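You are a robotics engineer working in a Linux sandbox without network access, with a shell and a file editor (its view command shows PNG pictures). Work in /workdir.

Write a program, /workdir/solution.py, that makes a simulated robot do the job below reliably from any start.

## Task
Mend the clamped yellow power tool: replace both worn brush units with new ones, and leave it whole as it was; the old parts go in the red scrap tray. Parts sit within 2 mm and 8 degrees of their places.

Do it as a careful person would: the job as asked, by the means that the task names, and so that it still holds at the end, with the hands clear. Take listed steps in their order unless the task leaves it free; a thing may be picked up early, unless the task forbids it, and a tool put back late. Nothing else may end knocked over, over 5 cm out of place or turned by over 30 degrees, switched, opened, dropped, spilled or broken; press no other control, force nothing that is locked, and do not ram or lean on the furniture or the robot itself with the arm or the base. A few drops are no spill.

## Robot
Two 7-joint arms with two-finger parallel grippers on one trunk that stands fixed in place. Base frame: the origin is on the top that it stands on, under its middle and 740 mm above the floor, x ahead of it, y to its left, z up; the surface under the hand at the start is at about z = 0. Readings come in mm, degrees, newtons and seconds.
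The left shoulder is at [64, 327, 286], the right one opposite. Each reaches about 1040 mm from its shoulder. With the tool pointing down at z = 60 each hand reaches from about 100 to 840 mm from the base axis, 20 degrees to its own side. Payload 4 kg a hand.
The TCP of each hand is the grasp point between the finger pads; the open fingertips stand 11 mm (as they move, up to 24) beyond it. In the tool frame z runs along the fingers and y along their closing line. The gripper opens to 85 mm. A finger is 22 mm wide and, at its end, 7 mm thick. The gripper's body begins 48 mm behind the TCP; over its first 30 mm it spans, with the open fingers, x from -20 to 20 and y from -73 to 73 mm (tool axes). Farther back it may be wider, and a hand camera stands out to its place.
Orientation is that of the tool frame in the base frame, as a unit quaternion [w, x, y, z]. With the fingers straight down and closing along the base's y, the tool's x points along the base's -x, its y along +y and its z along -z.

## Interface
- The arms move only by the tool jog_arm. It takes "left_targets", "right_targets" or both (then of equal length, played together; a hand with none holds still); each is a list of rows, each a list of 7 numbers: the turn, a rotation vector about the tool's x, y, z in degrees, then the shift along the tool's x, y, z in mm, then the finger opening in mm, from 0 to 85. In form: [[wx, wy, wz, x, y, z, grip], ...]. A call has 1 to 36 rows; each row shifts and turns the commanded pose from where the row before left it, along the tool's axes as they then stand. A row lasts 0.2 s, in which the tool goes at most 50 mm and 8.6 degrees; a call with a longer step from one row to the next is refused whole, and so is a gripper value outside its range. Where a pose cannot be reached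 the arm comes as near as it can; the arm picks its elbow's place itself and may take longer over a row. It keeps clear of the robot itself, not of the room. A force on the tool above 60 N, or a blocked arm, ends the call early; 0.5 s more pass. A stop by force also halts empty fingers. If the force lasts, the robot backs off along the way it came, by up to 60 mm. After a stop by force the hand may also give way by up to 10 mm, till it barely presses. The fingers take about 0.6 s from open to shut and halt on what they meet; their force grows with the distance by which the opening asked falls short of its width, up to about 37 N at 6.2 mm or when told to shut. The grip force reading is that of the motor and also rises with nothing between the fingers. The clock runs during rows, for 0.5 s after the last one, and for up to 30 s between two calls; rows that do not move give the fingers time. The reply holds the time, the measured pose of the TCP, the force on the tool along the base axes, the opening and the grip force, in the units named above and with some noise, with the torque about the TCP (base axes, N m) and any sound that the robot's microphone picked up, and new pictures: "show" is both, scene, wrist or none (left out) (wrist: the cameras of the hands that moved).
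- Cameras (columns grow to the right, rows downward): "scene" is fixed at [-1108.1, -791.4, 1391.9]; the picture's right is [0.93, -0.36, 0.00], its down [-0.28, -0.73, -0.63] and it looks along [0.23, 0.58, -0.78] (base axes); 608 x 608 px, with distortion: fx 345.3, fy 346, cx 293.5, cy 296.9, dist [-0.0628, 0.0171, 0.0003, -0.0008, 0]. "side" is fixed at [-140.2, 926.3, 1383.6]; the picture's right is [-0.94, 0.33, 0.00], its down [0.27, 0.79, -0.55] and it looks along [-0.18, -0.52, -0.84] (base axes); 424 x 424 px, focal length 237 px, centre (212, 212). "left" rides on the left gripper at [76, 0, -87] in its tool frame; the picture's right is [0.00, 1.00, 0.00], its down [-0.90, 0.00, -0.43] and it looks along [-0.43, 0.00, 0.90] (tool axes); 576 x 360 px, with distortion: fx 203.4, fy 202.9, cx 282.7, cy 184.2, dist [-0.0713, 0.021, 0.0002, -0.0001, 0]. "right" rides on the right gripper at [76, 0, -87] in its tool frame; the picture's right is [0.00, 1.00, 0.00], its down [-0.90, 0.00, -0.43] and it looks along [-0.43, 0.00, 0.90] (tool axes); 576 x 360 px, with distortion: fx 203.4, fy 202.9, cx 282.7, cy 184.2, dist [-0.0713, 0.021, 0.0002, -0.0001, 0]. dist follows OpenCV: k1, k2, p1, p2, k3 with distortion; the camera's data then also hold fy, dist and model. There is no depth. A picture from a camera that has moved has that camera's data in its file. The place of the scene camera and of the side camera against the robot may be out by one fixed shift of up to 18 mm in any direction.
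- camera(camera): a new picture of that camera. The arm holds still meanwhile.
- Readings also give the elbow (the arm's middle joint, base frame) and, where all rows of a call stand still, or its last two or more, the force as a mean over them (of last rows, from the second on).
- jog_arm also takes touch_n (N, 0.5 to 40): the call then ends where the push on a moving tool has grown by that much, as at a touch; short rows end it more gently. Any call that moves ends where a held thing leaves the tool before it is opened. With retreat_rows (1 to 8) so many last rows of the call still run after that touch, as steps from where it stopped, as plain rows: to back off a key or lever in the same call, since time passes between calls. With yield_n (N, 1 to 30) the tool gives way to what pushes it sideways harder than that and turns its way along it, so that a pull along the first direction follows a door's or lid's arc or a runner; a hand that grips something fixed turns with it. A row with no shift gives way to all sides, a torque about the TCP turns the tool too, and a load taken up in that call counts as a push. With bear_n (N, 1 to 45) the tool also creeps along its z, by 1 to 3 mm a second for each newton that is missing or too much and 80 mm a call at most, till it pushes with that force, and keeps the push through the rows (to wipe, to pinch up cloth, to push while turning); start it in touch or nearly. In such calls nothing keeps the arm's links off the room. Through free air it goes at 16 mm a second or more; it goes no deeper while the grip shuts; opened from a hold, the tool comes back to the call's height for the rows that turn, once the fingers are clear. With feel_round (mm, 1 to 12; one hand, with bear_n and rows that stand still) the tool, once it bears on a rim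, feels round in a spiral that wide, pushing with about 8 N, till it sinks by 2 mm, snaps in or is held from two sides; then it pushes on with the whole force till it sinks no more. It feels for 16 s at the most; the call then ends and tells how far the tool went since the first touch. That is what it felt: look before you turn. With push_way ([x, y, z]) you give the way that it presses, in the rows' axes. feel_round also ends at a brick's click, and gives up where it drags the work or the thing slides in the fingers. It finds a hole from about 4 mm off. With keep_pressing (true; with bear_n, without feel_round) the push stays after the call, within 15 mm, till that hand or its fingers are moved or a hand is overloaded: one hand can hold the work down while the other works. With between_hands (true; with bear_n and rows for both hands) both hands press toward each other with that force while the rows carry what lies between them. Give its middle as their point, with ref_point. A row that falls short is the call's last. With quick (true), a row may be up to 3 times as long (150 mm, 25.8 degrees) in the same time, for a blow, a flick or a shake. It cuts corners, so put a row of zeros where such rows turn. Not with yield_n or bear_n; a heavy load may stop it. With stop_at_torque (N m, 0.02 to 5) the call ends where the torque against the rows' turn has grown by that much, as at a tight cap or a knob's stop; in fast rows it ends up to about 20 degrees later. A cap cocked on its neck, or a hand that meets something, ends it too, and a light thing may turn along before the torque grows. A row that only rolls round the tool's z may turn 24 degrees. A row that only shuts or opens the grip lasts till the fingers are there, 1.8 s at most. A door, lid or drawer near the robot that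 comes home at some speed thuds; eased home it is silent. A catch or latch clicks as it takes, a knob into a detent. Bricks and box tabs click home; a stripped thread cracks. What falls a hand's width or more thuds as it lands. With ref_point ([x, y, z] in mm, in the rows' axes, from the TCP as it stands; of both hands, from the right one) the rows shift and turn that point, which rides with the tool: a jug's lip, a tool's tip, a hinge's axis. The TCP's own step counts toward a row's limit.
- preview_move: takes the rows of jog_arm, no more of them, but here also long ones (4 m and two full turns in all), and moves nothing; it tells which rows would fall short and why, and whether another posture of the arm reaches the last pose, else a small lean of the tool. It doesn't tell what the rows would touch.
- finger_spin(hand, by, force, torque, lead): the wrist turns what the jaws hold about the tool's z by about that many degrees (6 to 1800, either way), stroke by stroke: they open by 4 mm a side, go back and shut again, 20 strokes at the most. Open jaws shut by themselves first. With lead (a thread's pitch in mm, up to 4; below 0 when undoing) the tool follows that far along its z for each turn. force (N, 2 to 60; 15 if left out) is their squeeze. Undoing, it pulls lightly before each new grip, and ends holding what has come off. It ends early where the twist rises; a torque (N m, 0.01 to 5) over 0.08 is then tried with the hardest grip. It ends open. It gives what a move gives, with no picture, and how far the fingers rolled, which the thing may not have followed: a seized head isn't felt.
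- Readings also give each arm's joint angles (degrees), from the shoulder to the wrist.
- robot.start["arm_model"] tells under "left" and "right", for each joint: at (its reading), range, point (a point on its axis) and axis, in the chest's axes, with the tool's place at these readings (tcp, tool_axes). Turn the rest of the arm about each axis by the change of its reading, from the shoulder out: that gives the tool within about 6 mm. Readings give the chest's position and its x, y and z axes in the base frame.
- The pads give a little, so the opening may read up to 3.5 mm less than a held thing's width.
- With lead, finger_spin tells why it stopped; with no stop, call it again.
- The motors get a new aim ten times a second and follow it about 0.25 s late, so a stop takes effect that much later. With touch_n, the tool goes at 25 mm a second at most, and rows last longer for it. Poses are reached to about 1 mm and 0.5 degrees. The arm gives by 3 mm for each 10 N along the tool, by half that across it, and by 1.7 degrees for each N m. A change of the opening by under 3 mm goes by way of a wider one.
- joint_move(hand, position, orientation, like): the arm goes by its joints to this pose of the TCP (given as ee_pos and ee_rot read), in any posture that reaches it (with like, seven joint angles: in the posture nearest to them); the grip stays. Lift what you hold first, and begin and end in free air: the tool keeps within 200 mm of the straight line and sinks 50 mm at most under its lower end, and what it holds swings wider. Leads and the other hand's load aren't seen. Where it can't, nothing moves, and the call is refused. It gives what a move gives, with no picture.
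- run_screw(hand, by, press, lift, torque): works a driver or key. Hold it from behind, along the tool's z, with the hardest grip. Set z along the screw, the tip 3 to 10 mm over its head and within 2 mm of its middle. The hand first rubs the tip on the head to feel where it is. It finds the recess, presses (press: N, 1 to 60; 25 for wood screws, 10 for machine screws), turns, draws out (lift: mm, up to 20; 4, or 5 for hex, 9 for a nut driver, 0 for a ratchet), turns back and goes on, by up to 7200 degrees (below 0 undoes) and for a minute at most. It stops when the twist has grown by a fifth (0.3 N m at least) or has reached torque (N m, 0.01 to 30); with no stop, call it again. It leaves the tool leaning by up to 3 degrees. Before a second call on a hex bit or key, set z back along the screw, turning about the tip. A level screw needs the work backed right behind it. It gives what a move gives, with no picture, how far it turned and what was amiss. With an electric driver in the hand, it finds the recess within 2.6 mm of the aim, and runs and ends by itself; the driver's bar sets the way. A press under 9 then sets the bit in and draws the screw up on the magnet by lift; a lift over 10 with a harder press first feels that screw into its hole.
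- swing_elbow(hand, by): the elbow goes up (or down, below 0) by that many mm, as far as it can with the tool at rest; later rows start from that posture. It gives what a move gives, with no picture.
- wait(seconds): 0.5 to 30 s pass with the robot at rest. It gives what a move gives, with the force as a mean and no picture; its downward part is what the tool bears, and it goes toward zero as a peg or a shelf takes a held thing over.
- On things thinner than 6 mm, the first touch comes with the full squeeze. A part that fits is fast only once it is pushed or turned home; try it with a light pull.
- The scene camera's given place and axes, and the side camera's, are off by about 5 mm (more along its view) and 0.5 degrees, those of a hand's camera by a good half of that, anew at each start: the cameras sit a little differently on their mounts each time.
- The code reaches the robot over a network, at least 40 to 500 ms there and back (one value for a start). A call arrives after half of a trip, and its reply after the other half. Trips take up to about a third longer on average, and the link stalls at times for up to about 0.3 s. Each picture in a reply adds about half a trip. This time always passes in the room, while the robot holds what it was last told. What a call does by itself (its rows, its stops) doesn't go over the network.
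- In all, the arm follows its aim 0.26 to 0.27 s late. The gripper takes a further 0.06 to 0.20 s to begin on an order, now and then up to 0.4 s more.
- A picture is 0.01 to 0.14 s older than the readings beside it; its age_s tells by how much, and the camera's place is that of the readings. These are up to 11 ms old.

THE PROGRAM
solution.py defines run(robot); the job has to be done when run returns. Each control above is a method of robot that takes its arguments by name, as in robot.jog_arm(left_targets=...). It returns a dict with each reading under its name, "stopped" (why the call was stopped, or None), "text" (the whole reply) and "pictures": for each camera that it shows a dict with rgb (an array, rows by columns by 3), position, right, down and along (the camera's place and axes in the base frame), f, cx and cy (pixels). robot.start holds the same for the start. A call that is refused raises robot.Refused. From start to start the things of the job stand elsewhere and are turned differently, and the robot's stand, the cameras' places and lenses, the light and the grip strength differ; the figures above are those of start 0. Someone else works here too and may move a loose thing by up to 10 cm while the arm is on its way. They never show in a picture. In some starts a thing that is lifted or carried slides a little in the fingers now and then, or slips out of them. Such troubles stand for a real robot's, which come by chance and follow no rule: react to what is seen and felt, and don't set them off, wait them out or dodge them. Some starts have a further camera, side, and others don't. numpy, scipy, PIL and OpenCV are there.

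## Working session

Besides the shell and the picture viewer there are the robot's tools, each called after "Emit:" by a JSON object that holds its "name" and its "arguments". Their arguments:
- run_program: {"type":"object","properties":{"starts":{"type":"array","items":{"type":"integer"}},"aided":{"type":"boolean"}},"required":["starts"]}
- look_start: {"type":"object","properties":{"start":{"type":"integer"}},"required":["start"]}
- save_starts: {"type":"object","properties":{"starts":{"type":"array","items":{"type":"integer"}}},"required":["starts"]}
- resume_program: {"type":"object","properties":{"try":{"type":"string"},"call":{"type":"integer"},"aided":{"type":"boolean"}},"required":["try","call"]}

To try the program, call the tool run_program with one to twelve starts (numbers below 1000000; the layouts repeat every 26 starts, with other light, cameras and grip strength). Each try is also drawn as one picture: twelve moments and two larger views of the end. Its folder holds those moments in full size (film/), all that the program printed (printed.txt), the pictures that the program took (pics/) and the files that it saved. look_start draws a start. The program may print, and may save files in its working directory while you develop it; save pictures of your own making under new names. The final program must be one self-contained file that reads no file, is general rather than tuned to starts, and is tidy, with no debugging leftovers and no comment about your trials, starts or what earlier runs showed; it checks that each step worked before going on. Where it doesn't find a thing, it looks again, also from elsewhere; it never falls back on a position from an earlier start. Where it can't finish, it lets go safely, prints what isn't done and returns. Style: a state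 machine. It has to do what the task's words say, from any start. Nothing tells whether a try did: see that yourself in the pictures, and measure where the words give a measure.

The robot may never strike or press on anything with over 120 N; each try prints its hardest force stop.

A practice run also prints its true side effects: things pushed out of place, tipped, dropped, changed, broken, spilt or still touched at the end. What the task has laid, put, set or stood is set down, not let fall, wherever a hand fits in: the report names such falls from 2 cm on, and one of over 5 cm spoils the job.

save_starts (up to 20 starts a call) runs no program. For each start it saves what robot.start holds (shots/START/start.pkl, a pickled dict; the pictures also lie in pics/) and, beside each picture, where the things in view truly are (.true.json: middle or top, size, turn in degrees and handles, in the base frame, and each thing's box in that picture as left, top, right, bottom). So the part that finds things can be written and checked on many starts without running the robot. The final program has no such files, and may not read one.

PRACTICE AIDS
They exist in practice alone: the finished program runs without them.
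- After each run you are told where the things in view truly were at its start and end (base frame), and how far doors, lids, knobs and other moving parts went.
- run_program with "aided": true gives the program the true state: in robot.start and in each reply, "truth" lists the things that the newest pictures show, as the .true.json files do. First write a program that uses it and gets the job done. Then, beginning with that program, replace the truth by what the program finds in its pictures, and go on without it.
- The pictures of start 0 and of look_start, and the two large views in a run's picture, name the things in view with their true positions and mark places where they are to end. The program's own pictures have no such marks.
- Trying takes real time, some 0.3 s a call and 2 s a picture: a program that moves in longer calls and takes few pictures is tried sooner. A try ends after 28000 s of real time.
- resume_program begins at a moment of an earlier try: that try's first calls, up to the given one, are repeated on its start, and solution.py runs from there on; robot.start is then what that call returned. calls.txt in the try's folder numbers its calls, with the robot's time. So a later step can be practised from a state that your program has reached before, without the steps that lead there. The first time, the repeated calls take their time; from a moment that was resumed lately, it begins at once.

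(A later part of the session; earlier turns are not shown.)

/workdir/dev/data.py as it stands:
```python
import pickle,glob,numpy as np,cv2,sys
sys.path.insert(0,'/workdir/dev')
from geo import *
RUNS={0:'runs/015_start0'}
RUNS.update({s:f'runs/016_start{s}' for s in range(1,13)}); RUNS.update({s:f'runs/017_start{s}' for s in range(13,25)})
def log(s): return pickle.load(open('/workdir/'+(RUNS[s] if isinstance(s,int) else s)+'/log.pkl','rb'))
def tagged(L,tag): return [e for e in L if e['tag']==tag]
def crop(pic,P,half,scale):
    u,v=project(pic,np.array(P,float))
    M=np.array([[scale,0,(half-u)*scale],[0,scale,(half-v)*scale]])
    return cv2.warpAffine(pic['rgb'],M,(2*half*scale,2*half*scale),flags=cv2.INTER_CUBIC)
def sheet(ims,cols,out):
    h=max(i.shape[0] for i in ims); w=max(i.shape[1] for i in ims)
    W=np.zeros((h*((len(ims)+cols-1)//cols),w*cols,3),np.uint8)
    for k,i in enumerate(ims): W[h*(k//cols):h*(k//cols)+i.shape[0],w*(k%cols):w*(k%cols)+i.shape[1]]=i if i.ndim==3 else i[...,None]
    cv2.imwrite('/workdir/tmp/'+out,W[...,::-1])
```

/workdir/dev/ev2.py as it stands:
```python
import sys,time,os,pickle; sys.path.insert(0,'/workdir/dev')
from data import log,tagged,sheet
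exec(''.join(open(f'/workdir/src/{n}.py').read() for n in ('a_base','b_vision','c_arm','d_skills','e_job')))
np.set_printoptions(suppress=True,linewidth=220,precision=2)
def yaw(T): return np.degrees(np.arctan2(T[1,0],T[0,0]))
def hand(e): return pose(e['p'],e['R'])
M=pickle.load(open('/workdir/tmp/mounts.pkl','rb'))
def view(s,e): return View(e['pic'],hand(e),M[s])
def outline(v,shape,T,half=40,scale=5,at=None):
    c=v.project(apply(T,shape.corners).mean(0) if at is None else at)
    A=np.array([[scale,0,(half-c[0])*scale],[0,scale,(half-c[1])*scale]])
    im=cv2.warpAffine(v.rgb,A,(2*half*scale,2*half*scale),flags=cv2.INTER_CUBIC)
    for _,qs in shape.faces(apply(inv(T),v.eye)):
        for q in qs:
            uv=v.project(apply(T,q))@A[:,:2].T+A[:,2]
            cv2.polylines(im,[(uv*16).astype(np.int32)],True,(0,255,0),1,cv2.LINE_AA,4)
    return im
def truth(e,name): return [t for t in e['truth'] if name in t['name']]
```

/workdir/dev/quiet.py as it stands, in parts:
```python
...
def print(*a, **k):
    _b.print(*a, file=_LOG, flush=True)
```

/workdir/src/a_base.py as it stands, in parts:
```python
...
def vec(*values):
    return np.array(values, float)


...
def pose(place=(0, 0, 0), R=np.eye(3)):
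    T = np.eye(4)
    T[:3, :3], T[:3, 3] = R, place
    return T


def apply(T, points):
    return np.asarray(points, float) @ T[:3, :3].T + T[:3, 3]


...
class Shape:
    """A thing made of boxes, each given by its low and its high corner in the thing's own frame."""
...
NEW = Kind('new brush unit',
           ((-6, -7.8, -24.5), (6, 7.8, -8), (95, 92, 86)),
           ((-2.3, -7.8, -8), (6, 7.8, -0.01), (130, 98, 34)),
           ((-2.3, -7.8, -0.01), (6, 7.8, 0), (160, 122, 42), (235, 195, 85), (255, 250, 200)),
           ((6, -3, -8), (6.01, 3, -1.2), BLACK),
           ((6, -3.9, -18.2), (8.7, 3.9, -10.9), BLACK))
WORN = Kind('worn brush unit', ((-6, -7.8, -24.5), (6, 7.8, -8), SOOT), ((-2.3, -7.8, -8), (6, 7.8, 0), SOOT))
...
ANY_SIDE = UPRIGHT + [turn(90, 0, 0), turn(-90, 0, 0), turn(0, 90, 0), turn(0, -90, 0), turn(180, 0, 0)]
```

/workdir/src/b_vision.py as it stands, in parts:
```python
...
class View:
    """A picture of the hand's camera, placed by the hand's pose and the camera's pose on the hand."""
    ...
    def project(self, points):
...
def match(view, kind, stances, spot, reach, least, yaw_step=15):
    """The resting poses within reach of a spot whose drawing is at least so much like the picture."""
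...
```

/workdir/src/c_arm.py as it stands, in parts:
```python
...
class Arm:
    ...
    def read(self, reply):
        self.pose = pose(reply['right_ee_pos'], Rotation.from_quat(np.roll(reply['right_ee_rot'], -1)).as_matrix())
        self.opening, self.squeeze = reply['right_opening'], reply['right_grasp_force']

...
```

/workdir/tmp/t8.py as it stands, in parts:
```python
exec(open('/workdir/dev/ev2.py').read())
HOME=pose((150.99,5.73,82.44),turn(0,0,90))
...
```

Emit:
{"name": "run_program", "arguments": {"starts": [1,12,13,15,17,18,19,22,23,24,25,3], "aided": true}}

```text
start 1: the program ran to its end; ended at 5223 s after 1306 calls; force stops 0; side effects: none; picture: runs/024_start1/film.png
truly, at the start (base frame, mm): tail cover middle [151.0, 5.0, 68.0], turned -90.0 degrees; scrap tray top [31.0, -210.0, 4.0], turned -93.0 degrees; grinder leaflet middle [439.0, 181.0, 133.0], turned -102.0 degrees; loose mains plug middle [427.0, -160.0, 12.0], turned -90.0 degrees; black mains lead middle [377.0, -194.0, 8.0]; stator middle [208.0, 645.0, 33.0], turned -90.0 degrees
truly, at the end (base frame, mm): new brush unit middle [169.0, 17.0, 59.0], turned -90.0 degrees; new brush unit middle [71.0, 113.0, 7.0], turned 67.0 degrees; tail cover middle [320.0, -328.0, 12.0], turned -90.0 degrees; worn brush unit middle [48.0, -216.0, 17.0], turned -93.0 degrees; worn brush unit middle [16.0, -215.0, 17.0], turned 88.0 degrees; scrap tray top [31.0, -210.0, 4.0], turned -93.0 degrees; grinder leaflet middle [439.0, 181.0, 133.0], turned -102.0 degrees; black mains lead middle [377.0, -194.0, 8.0]; loose mains plug middle [427.0, -160.0, 12.0], turned -90.0 degrees; spares tray middle [22.0, 187.0, 4.0], turned -74.0 degrees; red scrap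 tray middle [31.0, -210.0, 11.0], turned -93.0 degrees; stator middle [208.0, 645.0, 33.0], turned -90.0 degrees
seat_unit: the new brush unit has left the fingers
fetch_unit: the fingers met something on their way to the new brush unit
fetch_unit: the new brush unit is not where it was seen
fetch_unit: no new brush unit is to be seen
fetch_unit: no new brush unit is to be seen
fetch_unit: no new brush unit is to be seen
fetch_unit: no new brush unit is to be seen
fetch_unit: no new brush unit is to be seen
fetch_unit: no new brush unit is to be seen
fetch_unit: no new brush unit is to be seen
fetch_unit: no new brush unit is to be seen
fetch_unit: no new brush unit is to be seen
fetch_unit: no new brush unit is to be seen
Not done: 1 new unit(s) not seated; the cover is not shut

start 12: the program ran to its end; ended at 2128 s after 724 calls; force stops 0; side effects: none; picture: runs/024_start12/film.png
truly, at the start (base frame, mm): tail cover middle [151.0, 5.0, 68.0], turned -90.0 degrees; scrap tray top [31.0, -210.0, 4.0], turned -93.0 degrees; grinder leaflet middle [430.0, 238.0, 133.0], turned -107.0 degrees; loose mains plug middle [427.0, -160.0, 12.0], turned -90.0 degrees; black mains lead middle [377.0, -194.0, 8.0]
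truly, at the end (base frame, mm): new brush unit middle [168.0, 17.0, 59.0], turned -90.0 degrees; new brush unit middle [206.0, -103.0, 8.0], turned -112.0 degrees; tail cover middle [317.0, -323.0, 12.0], turned -179.0 degrees; worn brush unit middle [53.0, -214.0, 17.0], turned -92.0 degrees; worn brush unit middle [22.0, -211.0, 17.0], turned 90.0 degrees; scrap tray top [31.0, -210.0, 4.0], turned -93.0 degrees; grinder leaflet middle [430.0, 238.0, 133.0], turned -107.0 degrees; black mains lead middle [377.0, -194.0, 8.0]; loose mains plug middle [427.0, -160.0, 12.0], turned -90.0 degrees; spares tray middle [16.0, 175.0, 4.0], turned -103.0 degrees; red scrap tray middle [31.0, -210.0, 11.0], turned -93.0 degrees
seat_unit: the new brush unit has left the fingers
fetch_unit: the new brush unit is not where it was seen
fetch_unit: the new brush unit is not where it was seen
fetch_unit: the fingers did not get hold of the new brush unit
fetch_unit: the new brush unit is not where it was seen
fetch_unit: the fingers did not get hold of the new brush unit
fetch_unit: the fingers did not get hold of the new brush unit
fetch_unit: the new brush unit is not where it was seen
fetch_unit: no new brush unit is to be seen
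fetch_unit: the hand met something on its way down
fetch_unit: the new brush unit is not where it was seen
fetch_unit: the new brush unit is not where it was seen
fetch_unit: the hand met something on its way down
Not done: 1 new unit(s) not seated; the cover is not shut

start 13: the program ran to its end; ended at 349 s after 209 calls; force stops 0; side effects: none; picture: runs/024_start13/film.png
truly, at the start (base frame, mm): tail cover middle [151.0, 5.0, 68.0], turned -90.0 degrees; scrap tray top [31.0, -210.0, 4.0], turned -93.0 degrees; grinder leaflet middle [406.0, 200.0, 133.0], turned -102.0 degrees; loose mains plug middle [427.0, -160.0, 12.0], turned -90.0 degrees; black mains lead middle [377.0, -194.0, 8.0]
truly, at the end (base frame, mm): new brush unit middle [13.0, 115.0, 17.0], turned -98.0 degrees; new brush unit middle [135.0, -88.0, 8.0], turned -50.0 degrees; tail cover middle [316.0, -324.0, 12.0], turned 180.0 degrees; worn brush unit middle [51.0, -213.0, 17.0], turned -92.0 degrees; worn brush unit middle [19.0, -213.0, 17.0], turned 89.0 degrees; scrap tray top [31.0, -210.0, 4.0], turned -93.0 degrees; grinder leaflet middle [406.0, 200.0, 133.0], turned -102.0 degrees; spares tray middle [17.0, 137.0, 4.0], turned -94.0 degrees; black mains lead middle [377.0, -194.0, 8.0]; loose mains plug middle [427.0, -160.0, 12.0], turned -90.0 degrees; red scrap tray middle [31.0, -210.0, 11.0], turned -93.0 degrees
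seat_unit: the new brush unit has left the fingers
press_unit: the new unit is +4.7 mm off its seat
set_aside: the new brush unit did not meet the ground where it should
set_aside: the new brush unit did not meet the ground where it should
set_aside: the new brush unit did not meet the ground where it should
set_aside: the place is out of reach
set_aside: the place is out of reach
set_aside: the place is out of reach
set_aside: the place is out of reach
set_aside: the place is out of reach
set_aside: the place is out of reach
set_aside: the place is out of reach
set_aside: the place is out of reach
Not done: 2 new unit(s) not seated; the cover is not shut

start 15: the program ran to its end; ended at 473 s after 282 calls; force stops 0; side effects: none; picture: runs/024_start15/film.png
truly, at the start (base frame, mm): tail cover middle [151.0, 5.0, 68.0], turned -90.0 degrees; scrap tray top [31.0, -210.0, 4.0], turned -93.0 degrees; grinder leaflet middle [346.0, 200.0, 133.0], turned -77.0 degrees; loose mains plug middle [427.0, -160.0, 12.0], turned -90.0 degrees; black mains lead middle [377.0, -194.0, 8.0]
truly, at the end (base frame, mm): tail cover middle [151.0, 5.0, 68.0], turned -90.0 degrees; worn brush unit middle [55.0, -212.0, 17.0], turned -91.0 degrees; worn brush unit middle [22.0, -218.0, 17.0], turned 83.0 degrees; scrap tray top [31.0, -210.0, 4.0], turned -93.0 degrees; grinder leaflet middle [346.0, 200.0, 133.0], turned -77.0 degrees; spares tray middle [4.0, 127.0, 4.0], turned -77.0 degrees; black mains lead middle [377.0, -194.0, 8.0]; loose mains plug middle [427.0, -160.0, 12.0], turned -90.0 degrees; red scrap tray middle [31.0, -210.0, 11.0], turned -93.0 degrees
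fetch_unit: the new brush unit has left the fingers
seat_unit: the new brush unit has left the fingers
Done: both brush units are new, the worn ones are in the scrap tray and the cover is shut.

start 17: the program ran to its end; ended at 765 s after 383 calls; force stops 1, the hardest at 60 N; side effects: worn unit was dropped, not set down; picture: runs/024_start17/film.png
truly, at the start (base frame, mm): tail cover middle [151.0, 5.0, 68.0], turned -90.0 degrees; scrap tray top [31.0, -210.0, 4.0], turned -93.0 degrees; loose mains plug middle [427.0, -160.0, 12.0], turned -90.0 degrees; grinder leaflet middle [368.0, 242.0, 133.0], turned -90.0 degrees; black mains lead middle [377.0, -194.0, 8.0]; stator middle [208.0, 645.0, 33.0], turned -90.0 degrees; motor leaflet middle [435.0, 830.0, 133.0], turned -90.0 degrees
truly, at the end (base frame, mm): tail cover middle [316.0, -325.0, 12.0], turned -180.0 degrees; worn brush unit middle [412.0, -128.0, 8.0], turned -64.0 degrees; scrap tray top [31.0, -210.0, 4.0], turned -93.0 degrees; loose mains plug middle [427.0, -160.0, 12.0], turned -90.0 degrees; black mains lead middle [377.0, -194.0, 8.0]; grinder leaflet middle [368.0, 242.0, 133.0], turned -90.0 degrees; battery cell middle [224.0, -428.0, 14.0], turned 0.0 degrees; battery cell middle [224.0, -467.0, 14.0], turned 0.0 degrees; battery cell middle [224.0, -506.0, 14.0], turned 180.0 degrees; battery cell middle [224.0, -545.0, 14.0], turned 0.0 degrees; stator middle [208.0, 645.0, 33.0], turned -90.0 degrees; battery cell middle [138.0, -428.0, 14.0], turned 180.0 degrees; motor leaflet middle [435.0, 830.0, 133.0], turned -90.0 degrees; cell rack middle [181.0, -505.0, 4.0], turned -90.0 degrees; battery cell middle [138.0, -467.0, 14.0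], turned 180.0 degrees; battery cell middle [224.0, -584.0, 14.0], turned 0.0 degrees
scrap_unit: the worn brush unit has left the fingers
gather_unit: the worn brush unit is not where it was seen
gather_unit: the worn brush unit is not where it was seen
gather_unit: the worn brush unit is not where it was seen
gather_unit: the worn brush unit is not where it was seen
gather_unit: the worn brush unit is not where it was seen
gather_unit: the worn brush unit is not where it was seen
gather_unit: the worn brush unit is not where it was seen
gather_unit: the worn brush unit is not where it was seen
gather_unit: the worn brush unit is not where it was seen
gather_unit: the worn brush unit is not where it was seen
gather_unit: the fingers met something on their way to the worn brush unit
gather_unit: the arm was held up on its way
Not done: 2 worn unit(s) not in the scrap tray; 2 new unit(s) not seated; the cover is not shut

start 18: the program ran to its end; ended at 353 s after 178 calls; force stops 0; side effects: worn unit was dropped, not set down; picture: runs/024_start18/film.png
truly, at the start (base frame, mm): tail cover middle [151.0, 5.0, 68.0], turned -90.0 degrees; scrap tray top [31.0, -210.0, 4.0], turned -93.0 degrees; grinder leaflet middle [436.0, 204.0, 133.0], turned -83.0 degrees; loose mains plug middle [427.0, -160.0, 12.0], turned -90.0 degrees; black mains lead middle [377.0, -194.0, 8.0]
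truly, at the end (base frame, mm): new brush unit middle [17.0, 195.0, 17.0], turned -99.0 degrees; tail cover middle [317.0, -324.0, 12.0], turned -179.0 degrees; worn brush unit middle [149.0, -329.0, 7.0], turned -111.0 degrees; worn brush unit middle [134.0, 17.0, 59.0], turned 90.0 degrees; scrap tray top [31.0, -210.0, 4.0], turned -93.0 degrees; grinder leaflet middle [436.0, 204.0, 133.0], turned -83.0 degrees; black mains lead middle [377.0, -194.0, 8.0]; loose mains plug middle [427.0, -160.0, 12.0], turned -90.0 degrees; spares tray middle [12.0, 173.0, 4.0], turned -103.0 degrees; red scrap tray middle [31.0, -210.0, 11.0], turned -93.0 degrees
scrap_unit: the worn brush unit has left the fingers
gather_unit: the place is out of reach
gather_unit: the place is out of reach
gather_unit: the place is out of reach
gather_unit: the place is out of reach
gather_unit: the place is out of reach
gather_unit: the place is out of reach
gather_unit: the place is out of reach
gather_unit: the place is out of reach
gather_unit: the place is out of reach
gather_unit: the place is out of reach
gather_unit: the place is out of reach
gather_unit: the place is out of reach
Not done: 2 worn unit(s) not in the scrap tray; 2 new unit(s) not seated; the cover is not shut

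start 19: the program ran to its end; ended at 864 s after 416 calls; force stops 0; side effects: worn unit was dropped, not set down; picture: runs/024_start19/film.png
truly, at the start (base frame, mm): tail cover middle [151.0, 5.0, 68.0], turned -90.0 degrees; scrap tray top [31.0, -210.0, 4.0], turned -93.0 degrees; grinder leaflet middle [359.0, 122.0, 133.0], turned -91.0 degrees; loose mains plug middle [427.0, -160.0, 12.0], turned -90.0 degrees; black mains lead middle [377.0, -194.0, 8.0]
truly, at the end (base frame, mm): new brush unit middle [22.0, 170.0, 17.0], turned -67.0 degrees; tail cover middle [315.0, -324.0, 12.0], turned -179.0 degrees; worn brush unit middle [244.0, 93.0, 7.0], turned -36.0 degrees; worn brush unit middle [134.0, 17.0, 59.0], turned 90.0 degrees; scrap tray top [31.0, -210.0, 4.0], turned -93.0 degrees; grinder leaflet middle [359.0, 122.0, 133.0], turned -91.0 degrees; black mains lead middle [377.0, -194.0, 8.0]; loose mains plug middle [427.0, -160.0, 12.0], turned -90.0 degrees; spares tray middle [15.0, 191.0, 4.0], turned -63.0 degrees; red scrap tray middle [31.0, -210.0, 11.0], turned -93.0 degrees
scrap_unit: the worn brush unit has left the fingers
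gather_unit: the worn brush unit is not where it was seen
gather_unit: the worn brush unit is not where it was seen
gather_unit: the worn brush unit is not where it was seen
gather_unit: the worn brush unit is not where it was seen
gather_unit: the worn brush unit is not where it was seen
gather_unit: the worn brush unit is not where it was seen
gather_unit: the worn brush unit is not where it was seen
gather_unit: the worn brush unit is not where it was seen
gather_unit: the worn brush unit is not where it was seen
gather_unit: the worn brush unit is not where it was seen
gather_unit: the worn brush unit is not where it was seen
gather_unit: the place is out of reach
Not done: 2 worn unit(s) not in the scrap tray; 2 new unit(s) not seated; the cover is not shut

start 22: the program ran to its end; ended at 523 s after 317 calls; force stops 0; side effects: none; picture: runs/024_start22/film.png
truly, at the start (base frame, mm): tail cover middle [151.0, 5.0, 68.0], turned -90.0 degrees; scrap tray top [31.0, -210.0, 4.0], turned -93.0 degrees; grinder leaflet middle [426.0, 178.0, 133.0], turned -97.0 degrees; loose mains plug middle [427.0, -160.0, 12.0], turned -90.0 degrees; black mains lead middle [377.0, -194.0, 8.0]
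truly, at the end (base frame, mm): tail cover middle [151.0, 5.0, 68.0], turned -90.0 degrees; worn brush unit middle [51.0, -218.0, 17.0], turned -92.0 degrees; worn brush unit middle [19.0, -219.0, 17.0], turned 80.0 degrees; scrap tray top [31.0, -210.0, 4.0], turned -93.0 degrees; grinder leaflet middle [431.0, 186.0, 133.0], turned -96.0 degrees; black mains lead middle [377.0, -194.0, 8.0]; loose mains plug middle [427.0, -160.0, 12.0], turned -90.0 degrees; spares tray middle [-1.0, 176.0, 4.0], turned -88.0 degrees; red scrap tray middle [31.0, -210.0, 11.0], turned -93.0 degrees
set_aside: the tail cover has left the fingers
fetch_cover: the fingers met something on their way to the tail cover
fetch_cover: the fingers met something on their way to the tail cover
fetch_cover: the fingers met something on their way to the tail cover
fetch_cover: the fingers met something on their way to the tail cover
fetch_cover: the fingers met something on their way to the tail cover
Done: both brush units are new, the worn ones are in the scrap tray and the cover is shut.

start 23: the program ran to its end; ended at 454 s after 254 calls; force stops 0; side effects: none; picture: runs/024_start23/film.png
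truly, at the start (base frame, mm): tail cover middle [151.0, 5.0, 68.0], turned -90.0 degrees; scrap tray top [31.0, -210.0, 4.0], turned -93.0 degrees; grinder leaflet middle [387.0, 235.0, 133.0], turned -76.0 degrees; loose mains plug middle [427.0, -160.0, 12.0], turned -90.0 degrees; black mains lead middle [377.0, -194.0, 8.0]; motor leaflet middle [435.0, 830.0, 133.0], turned -90.0 degrees; stator middle [208.0, 645.0, 33.0], turned -90.0 degrees
truly, at the end (base frame, mm): tail cover middle [151.0, 5.0, 68.0], turned -90.0 degrees; worn brush unit middle [53.0, -213.0, 17.0], turned -93.0 degrees; worn brush unit middle [21.0, -214.0, 17.0], turned 87.0 degrees; scrap tray top [31.0, -210.0, 4.0], turned -93.0 degrees; grinder leaflet middle [387.0, 235.0, 133.0], turned -76.0 degrees; motor leaflet middle [435.0, 830.0, 133.0], turned -90.0 degrees; black mains lead middle [377.0, -194.0, 8.0]; stator middle [208.0, 645.0, 33.0], turned -90.0 degrees; loose mains plug middle [427.0, -160.0, 12.0], turned -90.0 degrees; spares tray middle [13.0, 166.0, 4.0], turned -74.0 degrees; red scrap tray middle [31.0, -210.0, 11.0], turned -93.0 degrees
set_aside: the tail cover has left the fingers
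Done: both brush units are new, the worn ones are in the scrap tray and the cover is shut.

start 24: the program ran to its end; ended at 380 s after 247 calls; force stops 0; side effects: none; picture: runs/024_start24/film.png
truly, at the start (base frame, mm): tail cover middle [151.0, 5.0, 68.0], turned -90.0 degrees; scrap tray top [31.0, -210.0, 4.0], turned -93.0 degrees; grinder leaflet middle [400.0, 255.0, 133.0], turned -94.0 degrees; loose mains plug middle [427.0, -160.0, 12.0], turned -90.0 degrees; black mains lead middle [377.0, -194.0, 8.0]; stator middle [208.0, 645.0, 33.0], turned -90.0 degrees; motor leaflet middle [435.0, 830.0, 133.0], turned -90.0 degrees; fan cowl middle [96.0, 525.0, 21.0], turned -90.0 degrees
truly, at the end (base frame, mm): tail cover middle [151.0, 5.0, 68.0], turned -90.0 degrees; worn brush unit middle [52.0, -213.0, 17.0], turned -92.0 degrees; worn brush unit middle [20.0, -215.0, 17.0], turned 83.0 degrees; scrap tray top [31.0, -210.0, 4.0], turned -93.0 degrees; grinder leaflet middle [400.0, 255.0, 133.0], turned -94.0 degrees; stator middle [208.0, 645.0, 33.0], turned -90.0 degrees; black mains lead middle [377.0, -194.0, 8.0]; loose mains plug middle [427.0, -160.0, 12.0], turned -90.0 degrees; motor leaflet middle [435.0, 830.0, 133.0], turned -90.0 degrees; spares tray middle [8.0, 163.0, 4.0], turned -115.0 degrees; fan cowl middle [96.0, 525.0, 21.0], turned -90.0 degrees; red scrap tray middle [31.0, -210.0, 11.0], turned -93.0 degrees
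open_cover: the tail cover has left the fingers
Done: both brush units are new, the worn ones are in the scrap tray and the cover is shut.

start 25: the program ran to its end; ended at 1305 s after 769 calls; force stops 0; side effects: none; picture: runs/024_start25/film.png
truly, at the start (base frame, mm): tail cover middle [151.0, 5.0, 68.0], turned -90.0 degrees; scrap tray top [31.0, -210.0, 4.0], turned -93.0 degrees; grinder leaflet middle [428.0, 117.0, 133.0], turned -104.0 degrees; loose mains plug middle [427.0, -160.0, 12.0], turned -90.0 degrees; black mains lead middle [377.0, -194.0, 8.0]
truly, at the end (base frame, mm): new brush unit middle [134.0, 17.0, 59.0], turned 89.0 degrees; new brush unit middle [168.0, 17.0, 59.0], turned -91.0 degrees; tail cover middle [252.0, -55.0, 12.0], turned -108.0 degrees; worn brush unit middle [53.0, -212.0, 17.0], turned -93.0 degrees; worn brush unit middle [22.0, -213.0, 17.0], turned 89.0 degrees; scrap tray top [31.0, -210.0, 4.0], turned -93.0 degrees; grinder leaflet middle [429.0, 117.0, 133.0], turned -104.0 degrees; spares tray middle [8.0, 127.0, 4.0], turned -64.0 degrees; black mains lead middle [377.0, -194.0, 8.0]; loose mains plug middle [427.0, -160.0, 12.0], turned -90.0 degrees; red scrap tray middle [31.0, -210.0, 11.0], turned -93.0 degrees
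close_cover: the tail cover has left the fingers
fetch_cover: the tail cover is not where it was seen
fetch_cover: no tail cover is to be seen
fetch_cover: no tail cover is to be seen
fetch_cover: no tail cover is to be seen
fetch_cover: no tail cover is to be seen
fetch_cover: no tail cover is to be seen
fetch_cover: no tail cover is to be seen
fetch_cover: no tail cover is to be seen
fetch_cover: no tail cover is to be seen
fetch_cover: no tail cover is to be seen
fetch_cover: no tail cover is to be seen
fetch_cover: no tail cover is to be seen
Not done: the cover is not shut

start 3: the program ran to its end; ended at 565 s after 577 calls; force stops 0; side effects: none; picture: runs/024_start3/film.png
truly, at the start (base frame, mm): tail cover middle [151.0, 5.0, 68.0], turned -90.0 degrees; scrap tray top [31.0, -210.0, 4.0], turned -93.0 degrees; grinder leaflet middle [472.0, 106.0, 133.0], turned -97.0 degrees; loose mains plug middle [427.0, -160.0, 12.0], turned -90.0 degrees; black mains lead middle [377.0, -194.0, 8.0]
truly, at the end (base frame, mm): new brush unit middle [23.0, 156.0, 17.0], turned -89.0 degrees; new brush unit middle [22.0, 199.0, 17.0], turned -81.0 degrees; tail cover middle [315.0, -325.0, 12.0], turned -180.0 degrees; worn brush unit middle [151.0, -137.0, 8.0], turned 57.0 degrees; worn brush unit middle [134.0, 17.0, 59.0], turned 90.0 degrees; scrap tray top [31.0, -210.0, 4.0], turned -93.0 degrees; grinder leaflet middle [472.0, 106.0, 133.0], turned -97.0 degrees; black mains lead middle [377.0, -194.0, 8.0]; loose mains plug middle [427.0, -160.0, 12.0], turned -90.0 degrees; spares tray middle [23.0, 178.0, 4.0], turned -85.0 degrees; red scrap tray middle [31.0, -210.0, 11.0], turned -93.0 degrees
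scrap_unit: the worn brush unit has left the fingers
gather_unit: the worn brush unit is not where it was seen
gather_unit: the worn brush unit is not where it was seen
gather_unit: the worn brush unit is not where it was seen
gather_unit: the worn brush unit is not where it was seen
gather_unit: the worn brush unit is not where it was seen
gather_unit: the worn brush unit is not where it was seen
gather_unit: the worn brush unit is not where it was seen
gather_unit: the worn brush unit is not where it was seen
gather_unit: the worn brush unit is not where it was seen
gather_unit: the worn brush unit is not where it was seen
gather_unit: the place is out of reach
gather_unit: the place is out of reach
Not done: 2 worn unit(s) not in the scrap tray; 2 new unit(s) not seated; the cover is not shut
```

```bash
cd /workdir; ls runs | cut -d_ -f1 | uniq -c | tr '\n' ';'; echo; grep -il -E "left the fingers|slipp|leaves the tool|left the tool" runs/0[01]*/printed.txt runs/02[0-3]*/printed.txt; n=$(grep -n "^== set_aside" runs/021_start3/log.txt | head -1 | cut -d: -f1); sed -n "$((n-7)),+16p" runs/021_start3/log.txt | cut -c1-200; for s in 1 12 13 15 17 18 19 22 23 24 25 3; do echo -n "$s: "; grep -c DROP runs/024_start$s/log.txt | tr '\n' ' '; grep -c "left the fingers" runs/024_start$s/printed.txt; done
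```

```text
      1 002;      1 004;      1 005;      1 006;      1 007;      1 008;      1 009;      1 010;      1 011;      1 012;      1 013;      1 014;      1 015;     12 016;     12 017;      1 018;      1 019;      1 020;      1 021;      4 022;     12 023;     12 024;
runs/021_start3/printed.txt
   #33 t61 n9 {'touch_n': 4} [150.2   5.7  77.3] yaw 89.9 z[-0.  0. -1.] f [-0.7, -0.6, -0.5] open 85.4 0.0  
   #34 t63 n3  [151.2   6.   77.6] yaw 89.9 z[ 0. -0. -1.] f [2.7, -0.8, 0.4] open 57.8 29.5  
   #35 t64 n2  [151.2   6.   77.6] yaw 89.9 z[ 0. -0. -1.] f [0.9, 0.0, 0.4] open 57.8 29.8  
   look 7 | tail [151.0, 5.0, 68.0] y-90.0 t0 | red  [31.0, -210.0, 11.0] y-93.0 t0
      fit 1v [151.1   6.2  82.2] yaw 89.7 z[ 0.01 -0.02  1.  ] q 0.91 moved [0.2 0.1 0.1]
   #37 t66 n6  [151.5   6.6  91.7] yaw 89.9 z[ 0.  0. -1.] f [0.0, -0.1, -0.6] open 57.8 29.3  heard: pop
   #38 t68 n5  [150.    5.4 111.5] yaw 89.9 z[-0.  0. -1.] f [-0.2, 0.2, -0.5] open 57.8 29.5  
== set_aside cover=astray ['worn', 'worn'] scrapped=0 real 145 {'new ': [[448.0, 260.0, 0.0], [436.0, 76.0, 0.0], [315.0, 325.0, -0.0]], 'scra': [[33.0, -207.0, 0.0]]}
   #40 t70 n5  [150.6   5.3 128.6] yaw 89.9 z[-0.  0. -1.] f [-0.4, 0.1, -0.5] open 57.8 29.3  
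   #41 t74 n17  [ 360.3 -359.8  130.2] yaw 90.3 z[ 0.02 -0.01 -1.  ] f [0.4, 0.6, -0.4] open 57.8 30.1  
   #42 t76 n19 {'touch_n': 8} [ 361.6 -360.8   98.5] yaw 90.3 z[ 0.02 -0.01 -1.  ] f [-0.5, -0.1, -0.3] open 45.2 0.1 stopped in row 9 (right hand): the held  
== fetch_cover cover=astray ['worn', 'worn'] scrapped=0 real 164 {'tail': [[361.0, -360.0, 0.0], [361.0, -360.0, 56.0]], 'new ': [[448.0, 260.0, 0.0], [436.0, 76.0, 0.0], [315.0, 325.0, -0.0]], 'scra'
   #44 t77 n4  [ 361.9 -361.1  110.2] yaw 90.3 z[ 0.02 -0.01 -1.  ] f [0.7, 0.3, -0.1] open 45.2 0.0  
   #45 t81 n16  [ 396.1 -360.6  110. ] yaw 179.8 z[-0. -0. -1.] f [-0.5, 0.2, -0.5] open 45.2 0.1  
   #46 t83 n5 {'touch_n': 8} [ 397.1 -360.1   95.2] yaw 179.8 z[-0. -0. -1.] f [-0.4, 0.5, 0.1] open 45.2 0.0  
   look 8 | tail [349.0, -293.0, 12.0] y-94.0 t0
      match tail cover 
1: 1 1
12: 1 1
13: 1 1
15: 2 2
17: 1 1
18: 1 1
19: 1 1
22: 1 1
23: 1 1
24: 1 1
25: 1 1
3: 1 1
```

```bash
cd /workdir; f=runs/024_start1/log.txt; n=$(grep -n "DROP" $f | head -1 | cut -d: -f1); sed -n "$n,+120p" $f | sed 's/| worn[^|]*//g; s/| red[^|]*//; s/| tail[^|]*//' | grep -v -E "^   #" | cut -c1-200 | head -50; grep -B8 -A3 "touch_n': 4.*stopped" $f | cut -c1-200 | head -30
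```

```text
   DROP at [137. 100. 170.]
== check_pockets cover=parked ['empty', 'empty'] scrapped=2 real 265 tail[[318,-324]] new [[135,99],[28,163]] worn[[12,-210]] scra[[29,-210]]
   look 20 | new  [71.0, 113.0, 7.0] y67.0 t90 
      content empty
      content empty
== fetch_unit cover=parked ['empty', 'empty'] scrapped=2 real 271 tail[[318,-324]] new [[135,99],[28,163]] worn[[12,-210]] scra[[29,-210]]
   look 21 | new  [25.0, 166.0, 17.0] y-78.0 t0 | new  [71.0, 113.0, 7.0] y67.0 t90 
      match new brush unit 
      scan new brush unit 
   look 22 | new  [25.0, 166.0, 17.0] y-78.0 t0 | new  [71.0, 113.0, 7.0] y67.0 t90 
      scan new brush unit 0.62 [138. 508.] | 0.58 [135. 120.] | 0.56 [ 329. -330.] | 0.56 [ 334. -373.] | 0.56 [311. 322.] | 0.54 [ 285. -279.]
      previews refused 29 right hand would fall short: row 12, 13, 14, 15, 16, 17, 18, 19 (row 12: joint 4 at its end (1 is at the shoulder); short by 14.0 mm and 3.0 degrees; no clear p
   look 23 | new  [25.0, 166.0, 17.0] y-78.0 t0 | new  [71.0, 113.0, 7.0] y67.0 t90 
      match new brush unit 0.82 [ 27.7 166.1  24.5] yaw -165.0 z[0. 0. 1.]
   look 24 | new  [25.0, 166.0, 17.0] y-78.0 t0 | new  [71.0, 113.0, 7.0] y67.0 t90 
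      match new brush unit 0.81 [ 28.3 167.2  24.5] yaw -160.0 z[0. 0. 1.]
      fit 2v [ 26.3 166.   29.6] yaw -167.4 z[0. 0. 1.] q 0.81 moved [2.3 0.5 5.1]
   look 25 | new  [25.0, 166.0, 17.0] y-78.0 t0 | new  [71.0, 113.0, 7.0] y67.0 t90 
      fit 1v [ 25.9 165.8  29.6] yaw -168.1 z[0. 0. 1.] q 0.75 moved [0.4 0.1 0. ]
== seat_unit cover=parked ['empty', 'empty'] scrapped=2 real 433 tail[[318,-324]] worn[[12,-210]] scra[[29,-210]]
   look 26 | new  [169.0, 16.0, 89.0] y-90.0 t0 | new  [71.0, 113.0, 7.0] y67.0 t90 
      fit 1v [169.8  16.1 101.7] yaw 179.9 z[ 0.   -0.03  1.  ] q 0.87 moved [ 0.   0.  -0.8]
== press_unit cover=parked ['loose', 'empty'] scrapped=2 real 454 tail[[318,-324]] worn[[12,-210]] scra[[29,-210]]
      proud -0.22
== check_pockets cover=parked ['new', 'empty'] scrapped=2 real 465 tail[[318,-324]] worn[[12,-210]] scra[[29,-210]]
   look 27 | new  [169.0, 17.0, 59.0] y-90.0 t0 | new  [71.0, 113.0, 7.0] y67.0 t90 
      content new
      content empty
== fetch_unit cover=parked ['new', 'empty'] scrapped=2 real 471 tail[[318,-324]] worn[[12,-210]] scra[[29,-210]]
   look 28 | new  [169.0, 17.0, 59.0] y-90.0 t0 | new  [71.0, 113.0, 7.0] y67.0 t90 
   look 29 | new  [169.0, 17.0, 59.0] y-90.0 t0 | new  [71.0, 113.0, 7.0] y67.0 t90 
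      scan new brush unit 0.61 [159.  26.] | 0.57 [156. 134.] | 0.56 [  28. -121.] | 0.55 [ 95. 204.] | 0.54 [ -53. -383.] | 0.53 [103. 104.]
      scan new brush unit 0.59 [187.  89.] | 0.57 [104. 119.] | 0.55 [156. 110.] | 0.54 [105.  65.] | 0.54 [  31. -107.] | 0.52 [ -43. -394.]
   look 30 
      match new brush unit 
      scan new brush unit 
      previews refused 6 right hand would fall short: row 18 (row 18: joint 6, 7 at its end (1 is at the shoulder); short by 23.0 mm and 0.0 degrees; another posture of the arm reaches 
   look 31 
      scan new brush unit 0.64 [ 302. -372.] | 0.63 [ 343. -365.] | 0.62 [407. 350.] | 0.59 [ 341. -325.] | 0.59 [408. 364.] | 0.59 [ 342. -338.]
   look 32 
      match new brush unit 
      scan new brush unit 0.60 [ 297. -291.]
   look 33 
      match new brush unit 0.55 [ 298.5 -290.5    8.7] yaw 0.0 z[1. 0. 0.]
      fit 2v [ 297.7 -291.6    5.6] yaw 0.0 z[1.   0.03 0.  ] q 0.73 moved [ 3.1 -1.1 -0.9]
== fetch_unit cover=parked ['new', 'empty'] scrapped=2 real 746 tail[[318,-324]] new [[285,-291]] worn[[12,-210]] scra[[29,-210]]
   look 34 
      match new brush unit 0.62 [ 288.7 -292.9   24.5] yaw 0.0 z[0. 0. 1.]
   look 35 
      match new brush unit 
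   #241 t457 n4  [ 330.7 -382.5  109.6] yaw 180.0 z[-0.  0. -1.] f [0.0, -0.1, -0.2] open 0.1 22.3  
   #242 t459 n3  [ 330.7 -382.5  110.6] yaw 180.0 z[-0.  0. -1.] f [0.2, -0.7, -0.6] open 32.2 0.1  
   #243 t461 n10  [ 300.8 -290.3  110.6] yaw 179.9 z[-0.7  -0.   -0.71] f [0.4, 0.5, -0.6] open 32.2 0.1  
   #244 t465 n14 {'touch_n': 8} [ 301.4 -289.7   46.5] yaw -179.9 z[-0.71 -0.   -0.71] f [0.5, 0.3, -0.6] open 32.2 0.1  
   look 33 | tail [320.0, -328.0, 12.0] y-90.0 t0 | worn [48.0, -216.0, 17.0] y-93.0 t0 | worn [16.0, -215.0, 17.0] y88.0 t0 | red  [31.0, -210.0, 11.0] y-93.0 t0
      match new brush unit 0.55 [ 298.5 -290.5    8.7] yaw 0.0 z[1. 0. 0.]
      fit 2v [ 297.7 -291.6    5.6] yaw 0.0 z[1.   0.03 0.  ] q 0.73 moved [ 3.1 -1.1 -0.9]
   #246 t468 n2  [ 302.1 -291.    44.2] yaw -178.6 z[-0.71 -0.02 -0.71] f [-0.1, -0.5, -0.6] open 32.2 0.1  
   #247 t469 n7 {'touch_n': 4} [ 301.7 -291.1   42.9] yaw -178.8 z[-0.71 -0.02 -0.71] f [0.1, 0.1, -0.1] open 32.2 0.0 stopped in row 3 (right hand): the force 
== fetch_unit cover=parked ['new', 'empty'] scrapped=2 real 746 tail[[318,-324]] new [[285,-291]] worn[[12,-210]] scra[[29,-210]]
   #249 t472 n7  [ 301.  -291.9  109.9] yaw -178.6 z[-0.71 -0.02 -0.71] f [-0.4, -0.8, 0.3] open 32.2 0.0  
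   #250 t474 n10  [ 319.8 -291.4  110. ] yaw -179.7 z[-0. -0. -1.] f [-0.1, 0.2, -0.4] open 32.2 0.1  
```

```bash
cd /workdir; nproc; cat > /tmp/t2.py <<'EOF'
exec(open('/workdir/dev/ev2.py').read())
ims=[]
for s in (1,12,13,15,17,18,19,3):
    L=log(f'runs/024_start{s}'); n=0; last=None
    for i,e in enumerate(L):
        for t in e['truth']:
            if 'brush' in t['name'] and t.get('tilt',0)>30 and t['centre'][2]<100:
                v=View(e['pic'],hand(e),e['mount']); c=vec(*t['centre']); far=norm(c-v.eye); uv=v.project(c)
                if far<260 and 10<uv[0]<566 and 5<uv[1]<300 and n<5 and (last is None or norm(last-v.eye)>5):
                    n+=1; last=v.eye
                    kind=NEW if 'new' in t['name'] else WORN
                    t0=time.time(); h=match(v,kind,ANY_SIDE,c*(1,1,0),25,0.3)
                    print(s,i,e['tag'],t['name'][:4],c,t['yaw'],t['tilt'],f'far {far:.0f}',uv.round(),f'{time.time()-t0:.1f}s',*[f'| {l:.2f} {apply(T,kind.middle).round()} z{T[:3,2].round(1)} x{T[:3,0].round(1)}' for l,T in h[:2]])
                    im=outline(v,kind,h[0][1] if h else pose(c),40,3,at=c); raw=outline(v,Shape(((0,0,0),(.2,.2,.2))),pose(c),40,3,at=c)
                    cv2.putText(raw,f'{s}:{i}',(3,15),0,0.5,(255,255,0)); ims.append(np.hstack([raw,im]))
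while len(ims)%3: ims.append(ims[0]*0)
cv2.imwrite('/workdir/tmp/lying.png',np.vstack([np.hstack(ims[k:k+3]) for k in range(0,len(ims),3)])[...,::-1])
EOF
python3 /tmp/t2.py
```

```text
2
1 20 check_pockets new  [ 71. 113.   7.] 67.0 90 far 254 [198.  13.] 1.2s | 0.36 [ 78. 104.  12.] z[0. 0. 1.] x[-0.3 -1.   0. ]
1 21 fetch_unit new  [ 71. 113.   7.] 67.0 90 far 220 [298.  63.] 1.3s | 0.49 [ 79. 109.  12.] z[0. 0. 1.] x[ 1.  -0.3  0. ]
1 23 fetch_unit new  [ 71. 113.   7.] 67.0 90 far 203 [231. 183.] 1.3s | 0.57 [ 71. 114.   7.] z[-1.   0.3  0. ] x[ 0. -0.  1.] | 0.31 [ 49. 121.   7.] z[ 1.  -0.3  0. ] x[ 0. -0. -1.]
1 24 fetch_unit new  [ 71. 113.   7.] 67.0 90 far 188 [211. 221.] 1.3s | 0.48 [ 71. 114.   7.] z[-1.   0.3  0. ] x[ 0. -0.  1.] | 0.43 [ 51. 120.  12.] z[0. 0. 1.] x[ 1.  -0.3  0. ]
1 25 fetch_unit new  [ 71. 113.   7.] 67.0 90 far 177 [208. 236.] 1.2s | 0.39 [ 71. 115.   7.] z[-1.   0.3  0. ] x[ 0. -0.  1.] | 0.38 [ 50. 121.  12.] z[0. 0. 1.] x[ 1.  -0.3  0. ]
12 21 fetch_unit new  [ 206. -103.    8.] -112.0 90 far 231 [117. 190.] 1.0s | 0.57 [ 207. -103.    8.] z[-0. -1.  0.] x[-1.  0.  0.] | 0.31 [ 207. -125.    7.] z[0. 1. 0.] x[ 0.  0. -1.]
12 23 fetch_unit new  [ 206. -103.    8.] -112.0 90 far 178 [273. 141.] 1.1s | 0.62 [ 206. -102.    8.] z[-0. -1.  0.] x[-1.  0.  0.]
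12 24 fetch_unit new  [ 206. -103.    8.] -112.0 90 far 152 [279. 201.] 1.3s | 0.42 [ 207. -102.    8.] z[-0. -1.  0.] x[-1.  0.  0.]
12 25 fetch_unit new  [ 206. -103.    8.] -112.0 90 far 178 [281. 139.] 1.1s | 0.61 [ 206. -103.    8.] z[-0. -1.  0.] x[-1.  0.  0.]
12 32 seat_unit new  [ 206. -103.    8.] -112.0 90 far 256 [174. 195.] 0.8s | 0.66 [ 206. -102.    8.] z[-0. -1.  0.] x[-1.  0.  0.]
13 20 check_pockets new  [166.  15.  65.] -51.0 67 far 178 [301. 132.] 0.8s | 0.44 [171.  14.  12.] z[0. 0. 1.] x[ 1.  -0.3  0. ] | 0.44 [179.  34.  12.] z[0. 0. 1.] x[-1.  0.  0.]
17 22 gather_unit worn [ 412. -128.    8.] -64.0 90 far 207 [199. 186.] 0.5s | 0.41 [ 413. -127.    8.] z[0.3 1.  0. ] x[-1.   0.3  0. ] | 0.40 [ 430. -154.    6.] z[-1.  -0.3  0. ] x[-0. -0. -1.]
17 23 gather_unit worn [ 412. -128.    8.] -64.0 90 far 184 [171. 241.] 0.5s | 0.44 [ 409. -127.    8.] z[ 0. -1.  0.] x[1. 0. 0.] | 0.36 [ 418. -154.    8.] z[-0.3 -1.   0. ] x[ 1.  -0.3  0. ]
17 24 gather_unit worn [ 412. -128.    8.] -64.0 90 far 205 [192. 177.] 0.4s | 0.41 [ 430. -148.    8.] z[-1.   0.3  0. ] x[-0.3 -1.   0. ] | 0.40 [ 412. -122.   12.] z[0. 0. 1.] x[0.3 1.  0. ]
17 25 gather_unit worn [ 412. -128.    8.] -64.0 90 far 184 [172. 240.] 0.5s | 0.44 [ 410. -128.    8.] z[ 0.3 -1.   0. ] x[-1.  -0.3  0. ] | 0.37 [ 419. -154.    8.] z[ 0.3 -1.   0. ] x[-1.  -0.3  0. ]
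17 26 gather_unit worn [ 412. -128.    8.] -64.0 90 far 204 [192. 176.] 0.4s | 0.41 [ 430. -154.    6.] z[-1.  -0.3  0. ] x[-0. -0. -1.] | 0.39 [ 413. -126.    8.] z[0.3 1.  0. ] x[-1.   0.3  0. ]
18 13 gather_unit worn [ 149. -329.    7.] -111.0 90 far 259 [ 68. 178.] 0.4s | 0.84 [ 150. -326.    6.] z[ 1.  -0.3  0. ] x[-0.  0.  1.]
18 14 gather_unit worn [ 149. -329.    7.] -111.0 90 far 177 [283. 136.] 0.5s | 0.79 [ 150. -329.    6.] z[-1.   0.3  0. ] x[ 0. -0.  1.]
19 12 check_pockets worn [244.  93.   7.] -36.0 90 far 250 [383.  36.] 0.6s | 0.71 [240.  90.  12.] z[0. 0. 1.] x[-1.   0.3  0. ]
19 13 gather_unit worn [244.  93.   7.] -36.0 90 far 222 [359. 214.] 0.6s | 0.67 [239.  91.   8.] z[0. 1. 0.] x[1. 0. 0.]
3 13 gather_unit worn [ 151. -137.    8.] 57.0 90 far 196 [328. 256.] 0.6s | 0.41 [ 168. -125.   12.] z[0. 0. 1.] x[-1.  -0.3  0. ] | 0.35 [ 131. -158.    8.] z[-1.  -0.3  0. ] x[-0.3  1.   0. ]
3 15 gather_unit worn [ 151. -137.    8.] 57.0 90 far 210 [270. 293.] 0.5s | 0.73 [ 152. -135.    6.] z[-0. -1.  0.] x[0. 0. 1.]
3 17 gather_unit worn [ 151. -137.    8.] 57.0 90 far 180 [285. 144.] 0.7s | 0.67 [ 152. -137.    6.] z[ 0.9 -0.5  0. ] x[ 0. -0. -1.] | 0.34 [ 169. -112.    8.] z[-0.7  0.7  0. ] x[0.7 0.7 0. ]
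3 18 gather_unit worn [ 151. -137.    8.] 57.0 90 far 153 [287. 204.] 0.6s | 0.79 [ 151. -137.    6.] z[-0.9  0.5  0. ] x[ 0. -0.  1.]
3 19 gather_unit worn [ 151. -137.    8.] 57.0 90 far 155 [305. 205.] 0.5s | 0.51 [ 152. -132.    6.] z[0.3 1.  0. ] x[ 0.  0. -1.] | 0.36 [ 172. -132.    8.] z[ 1. -0.  0.] x[-0. -1.  0.]
```

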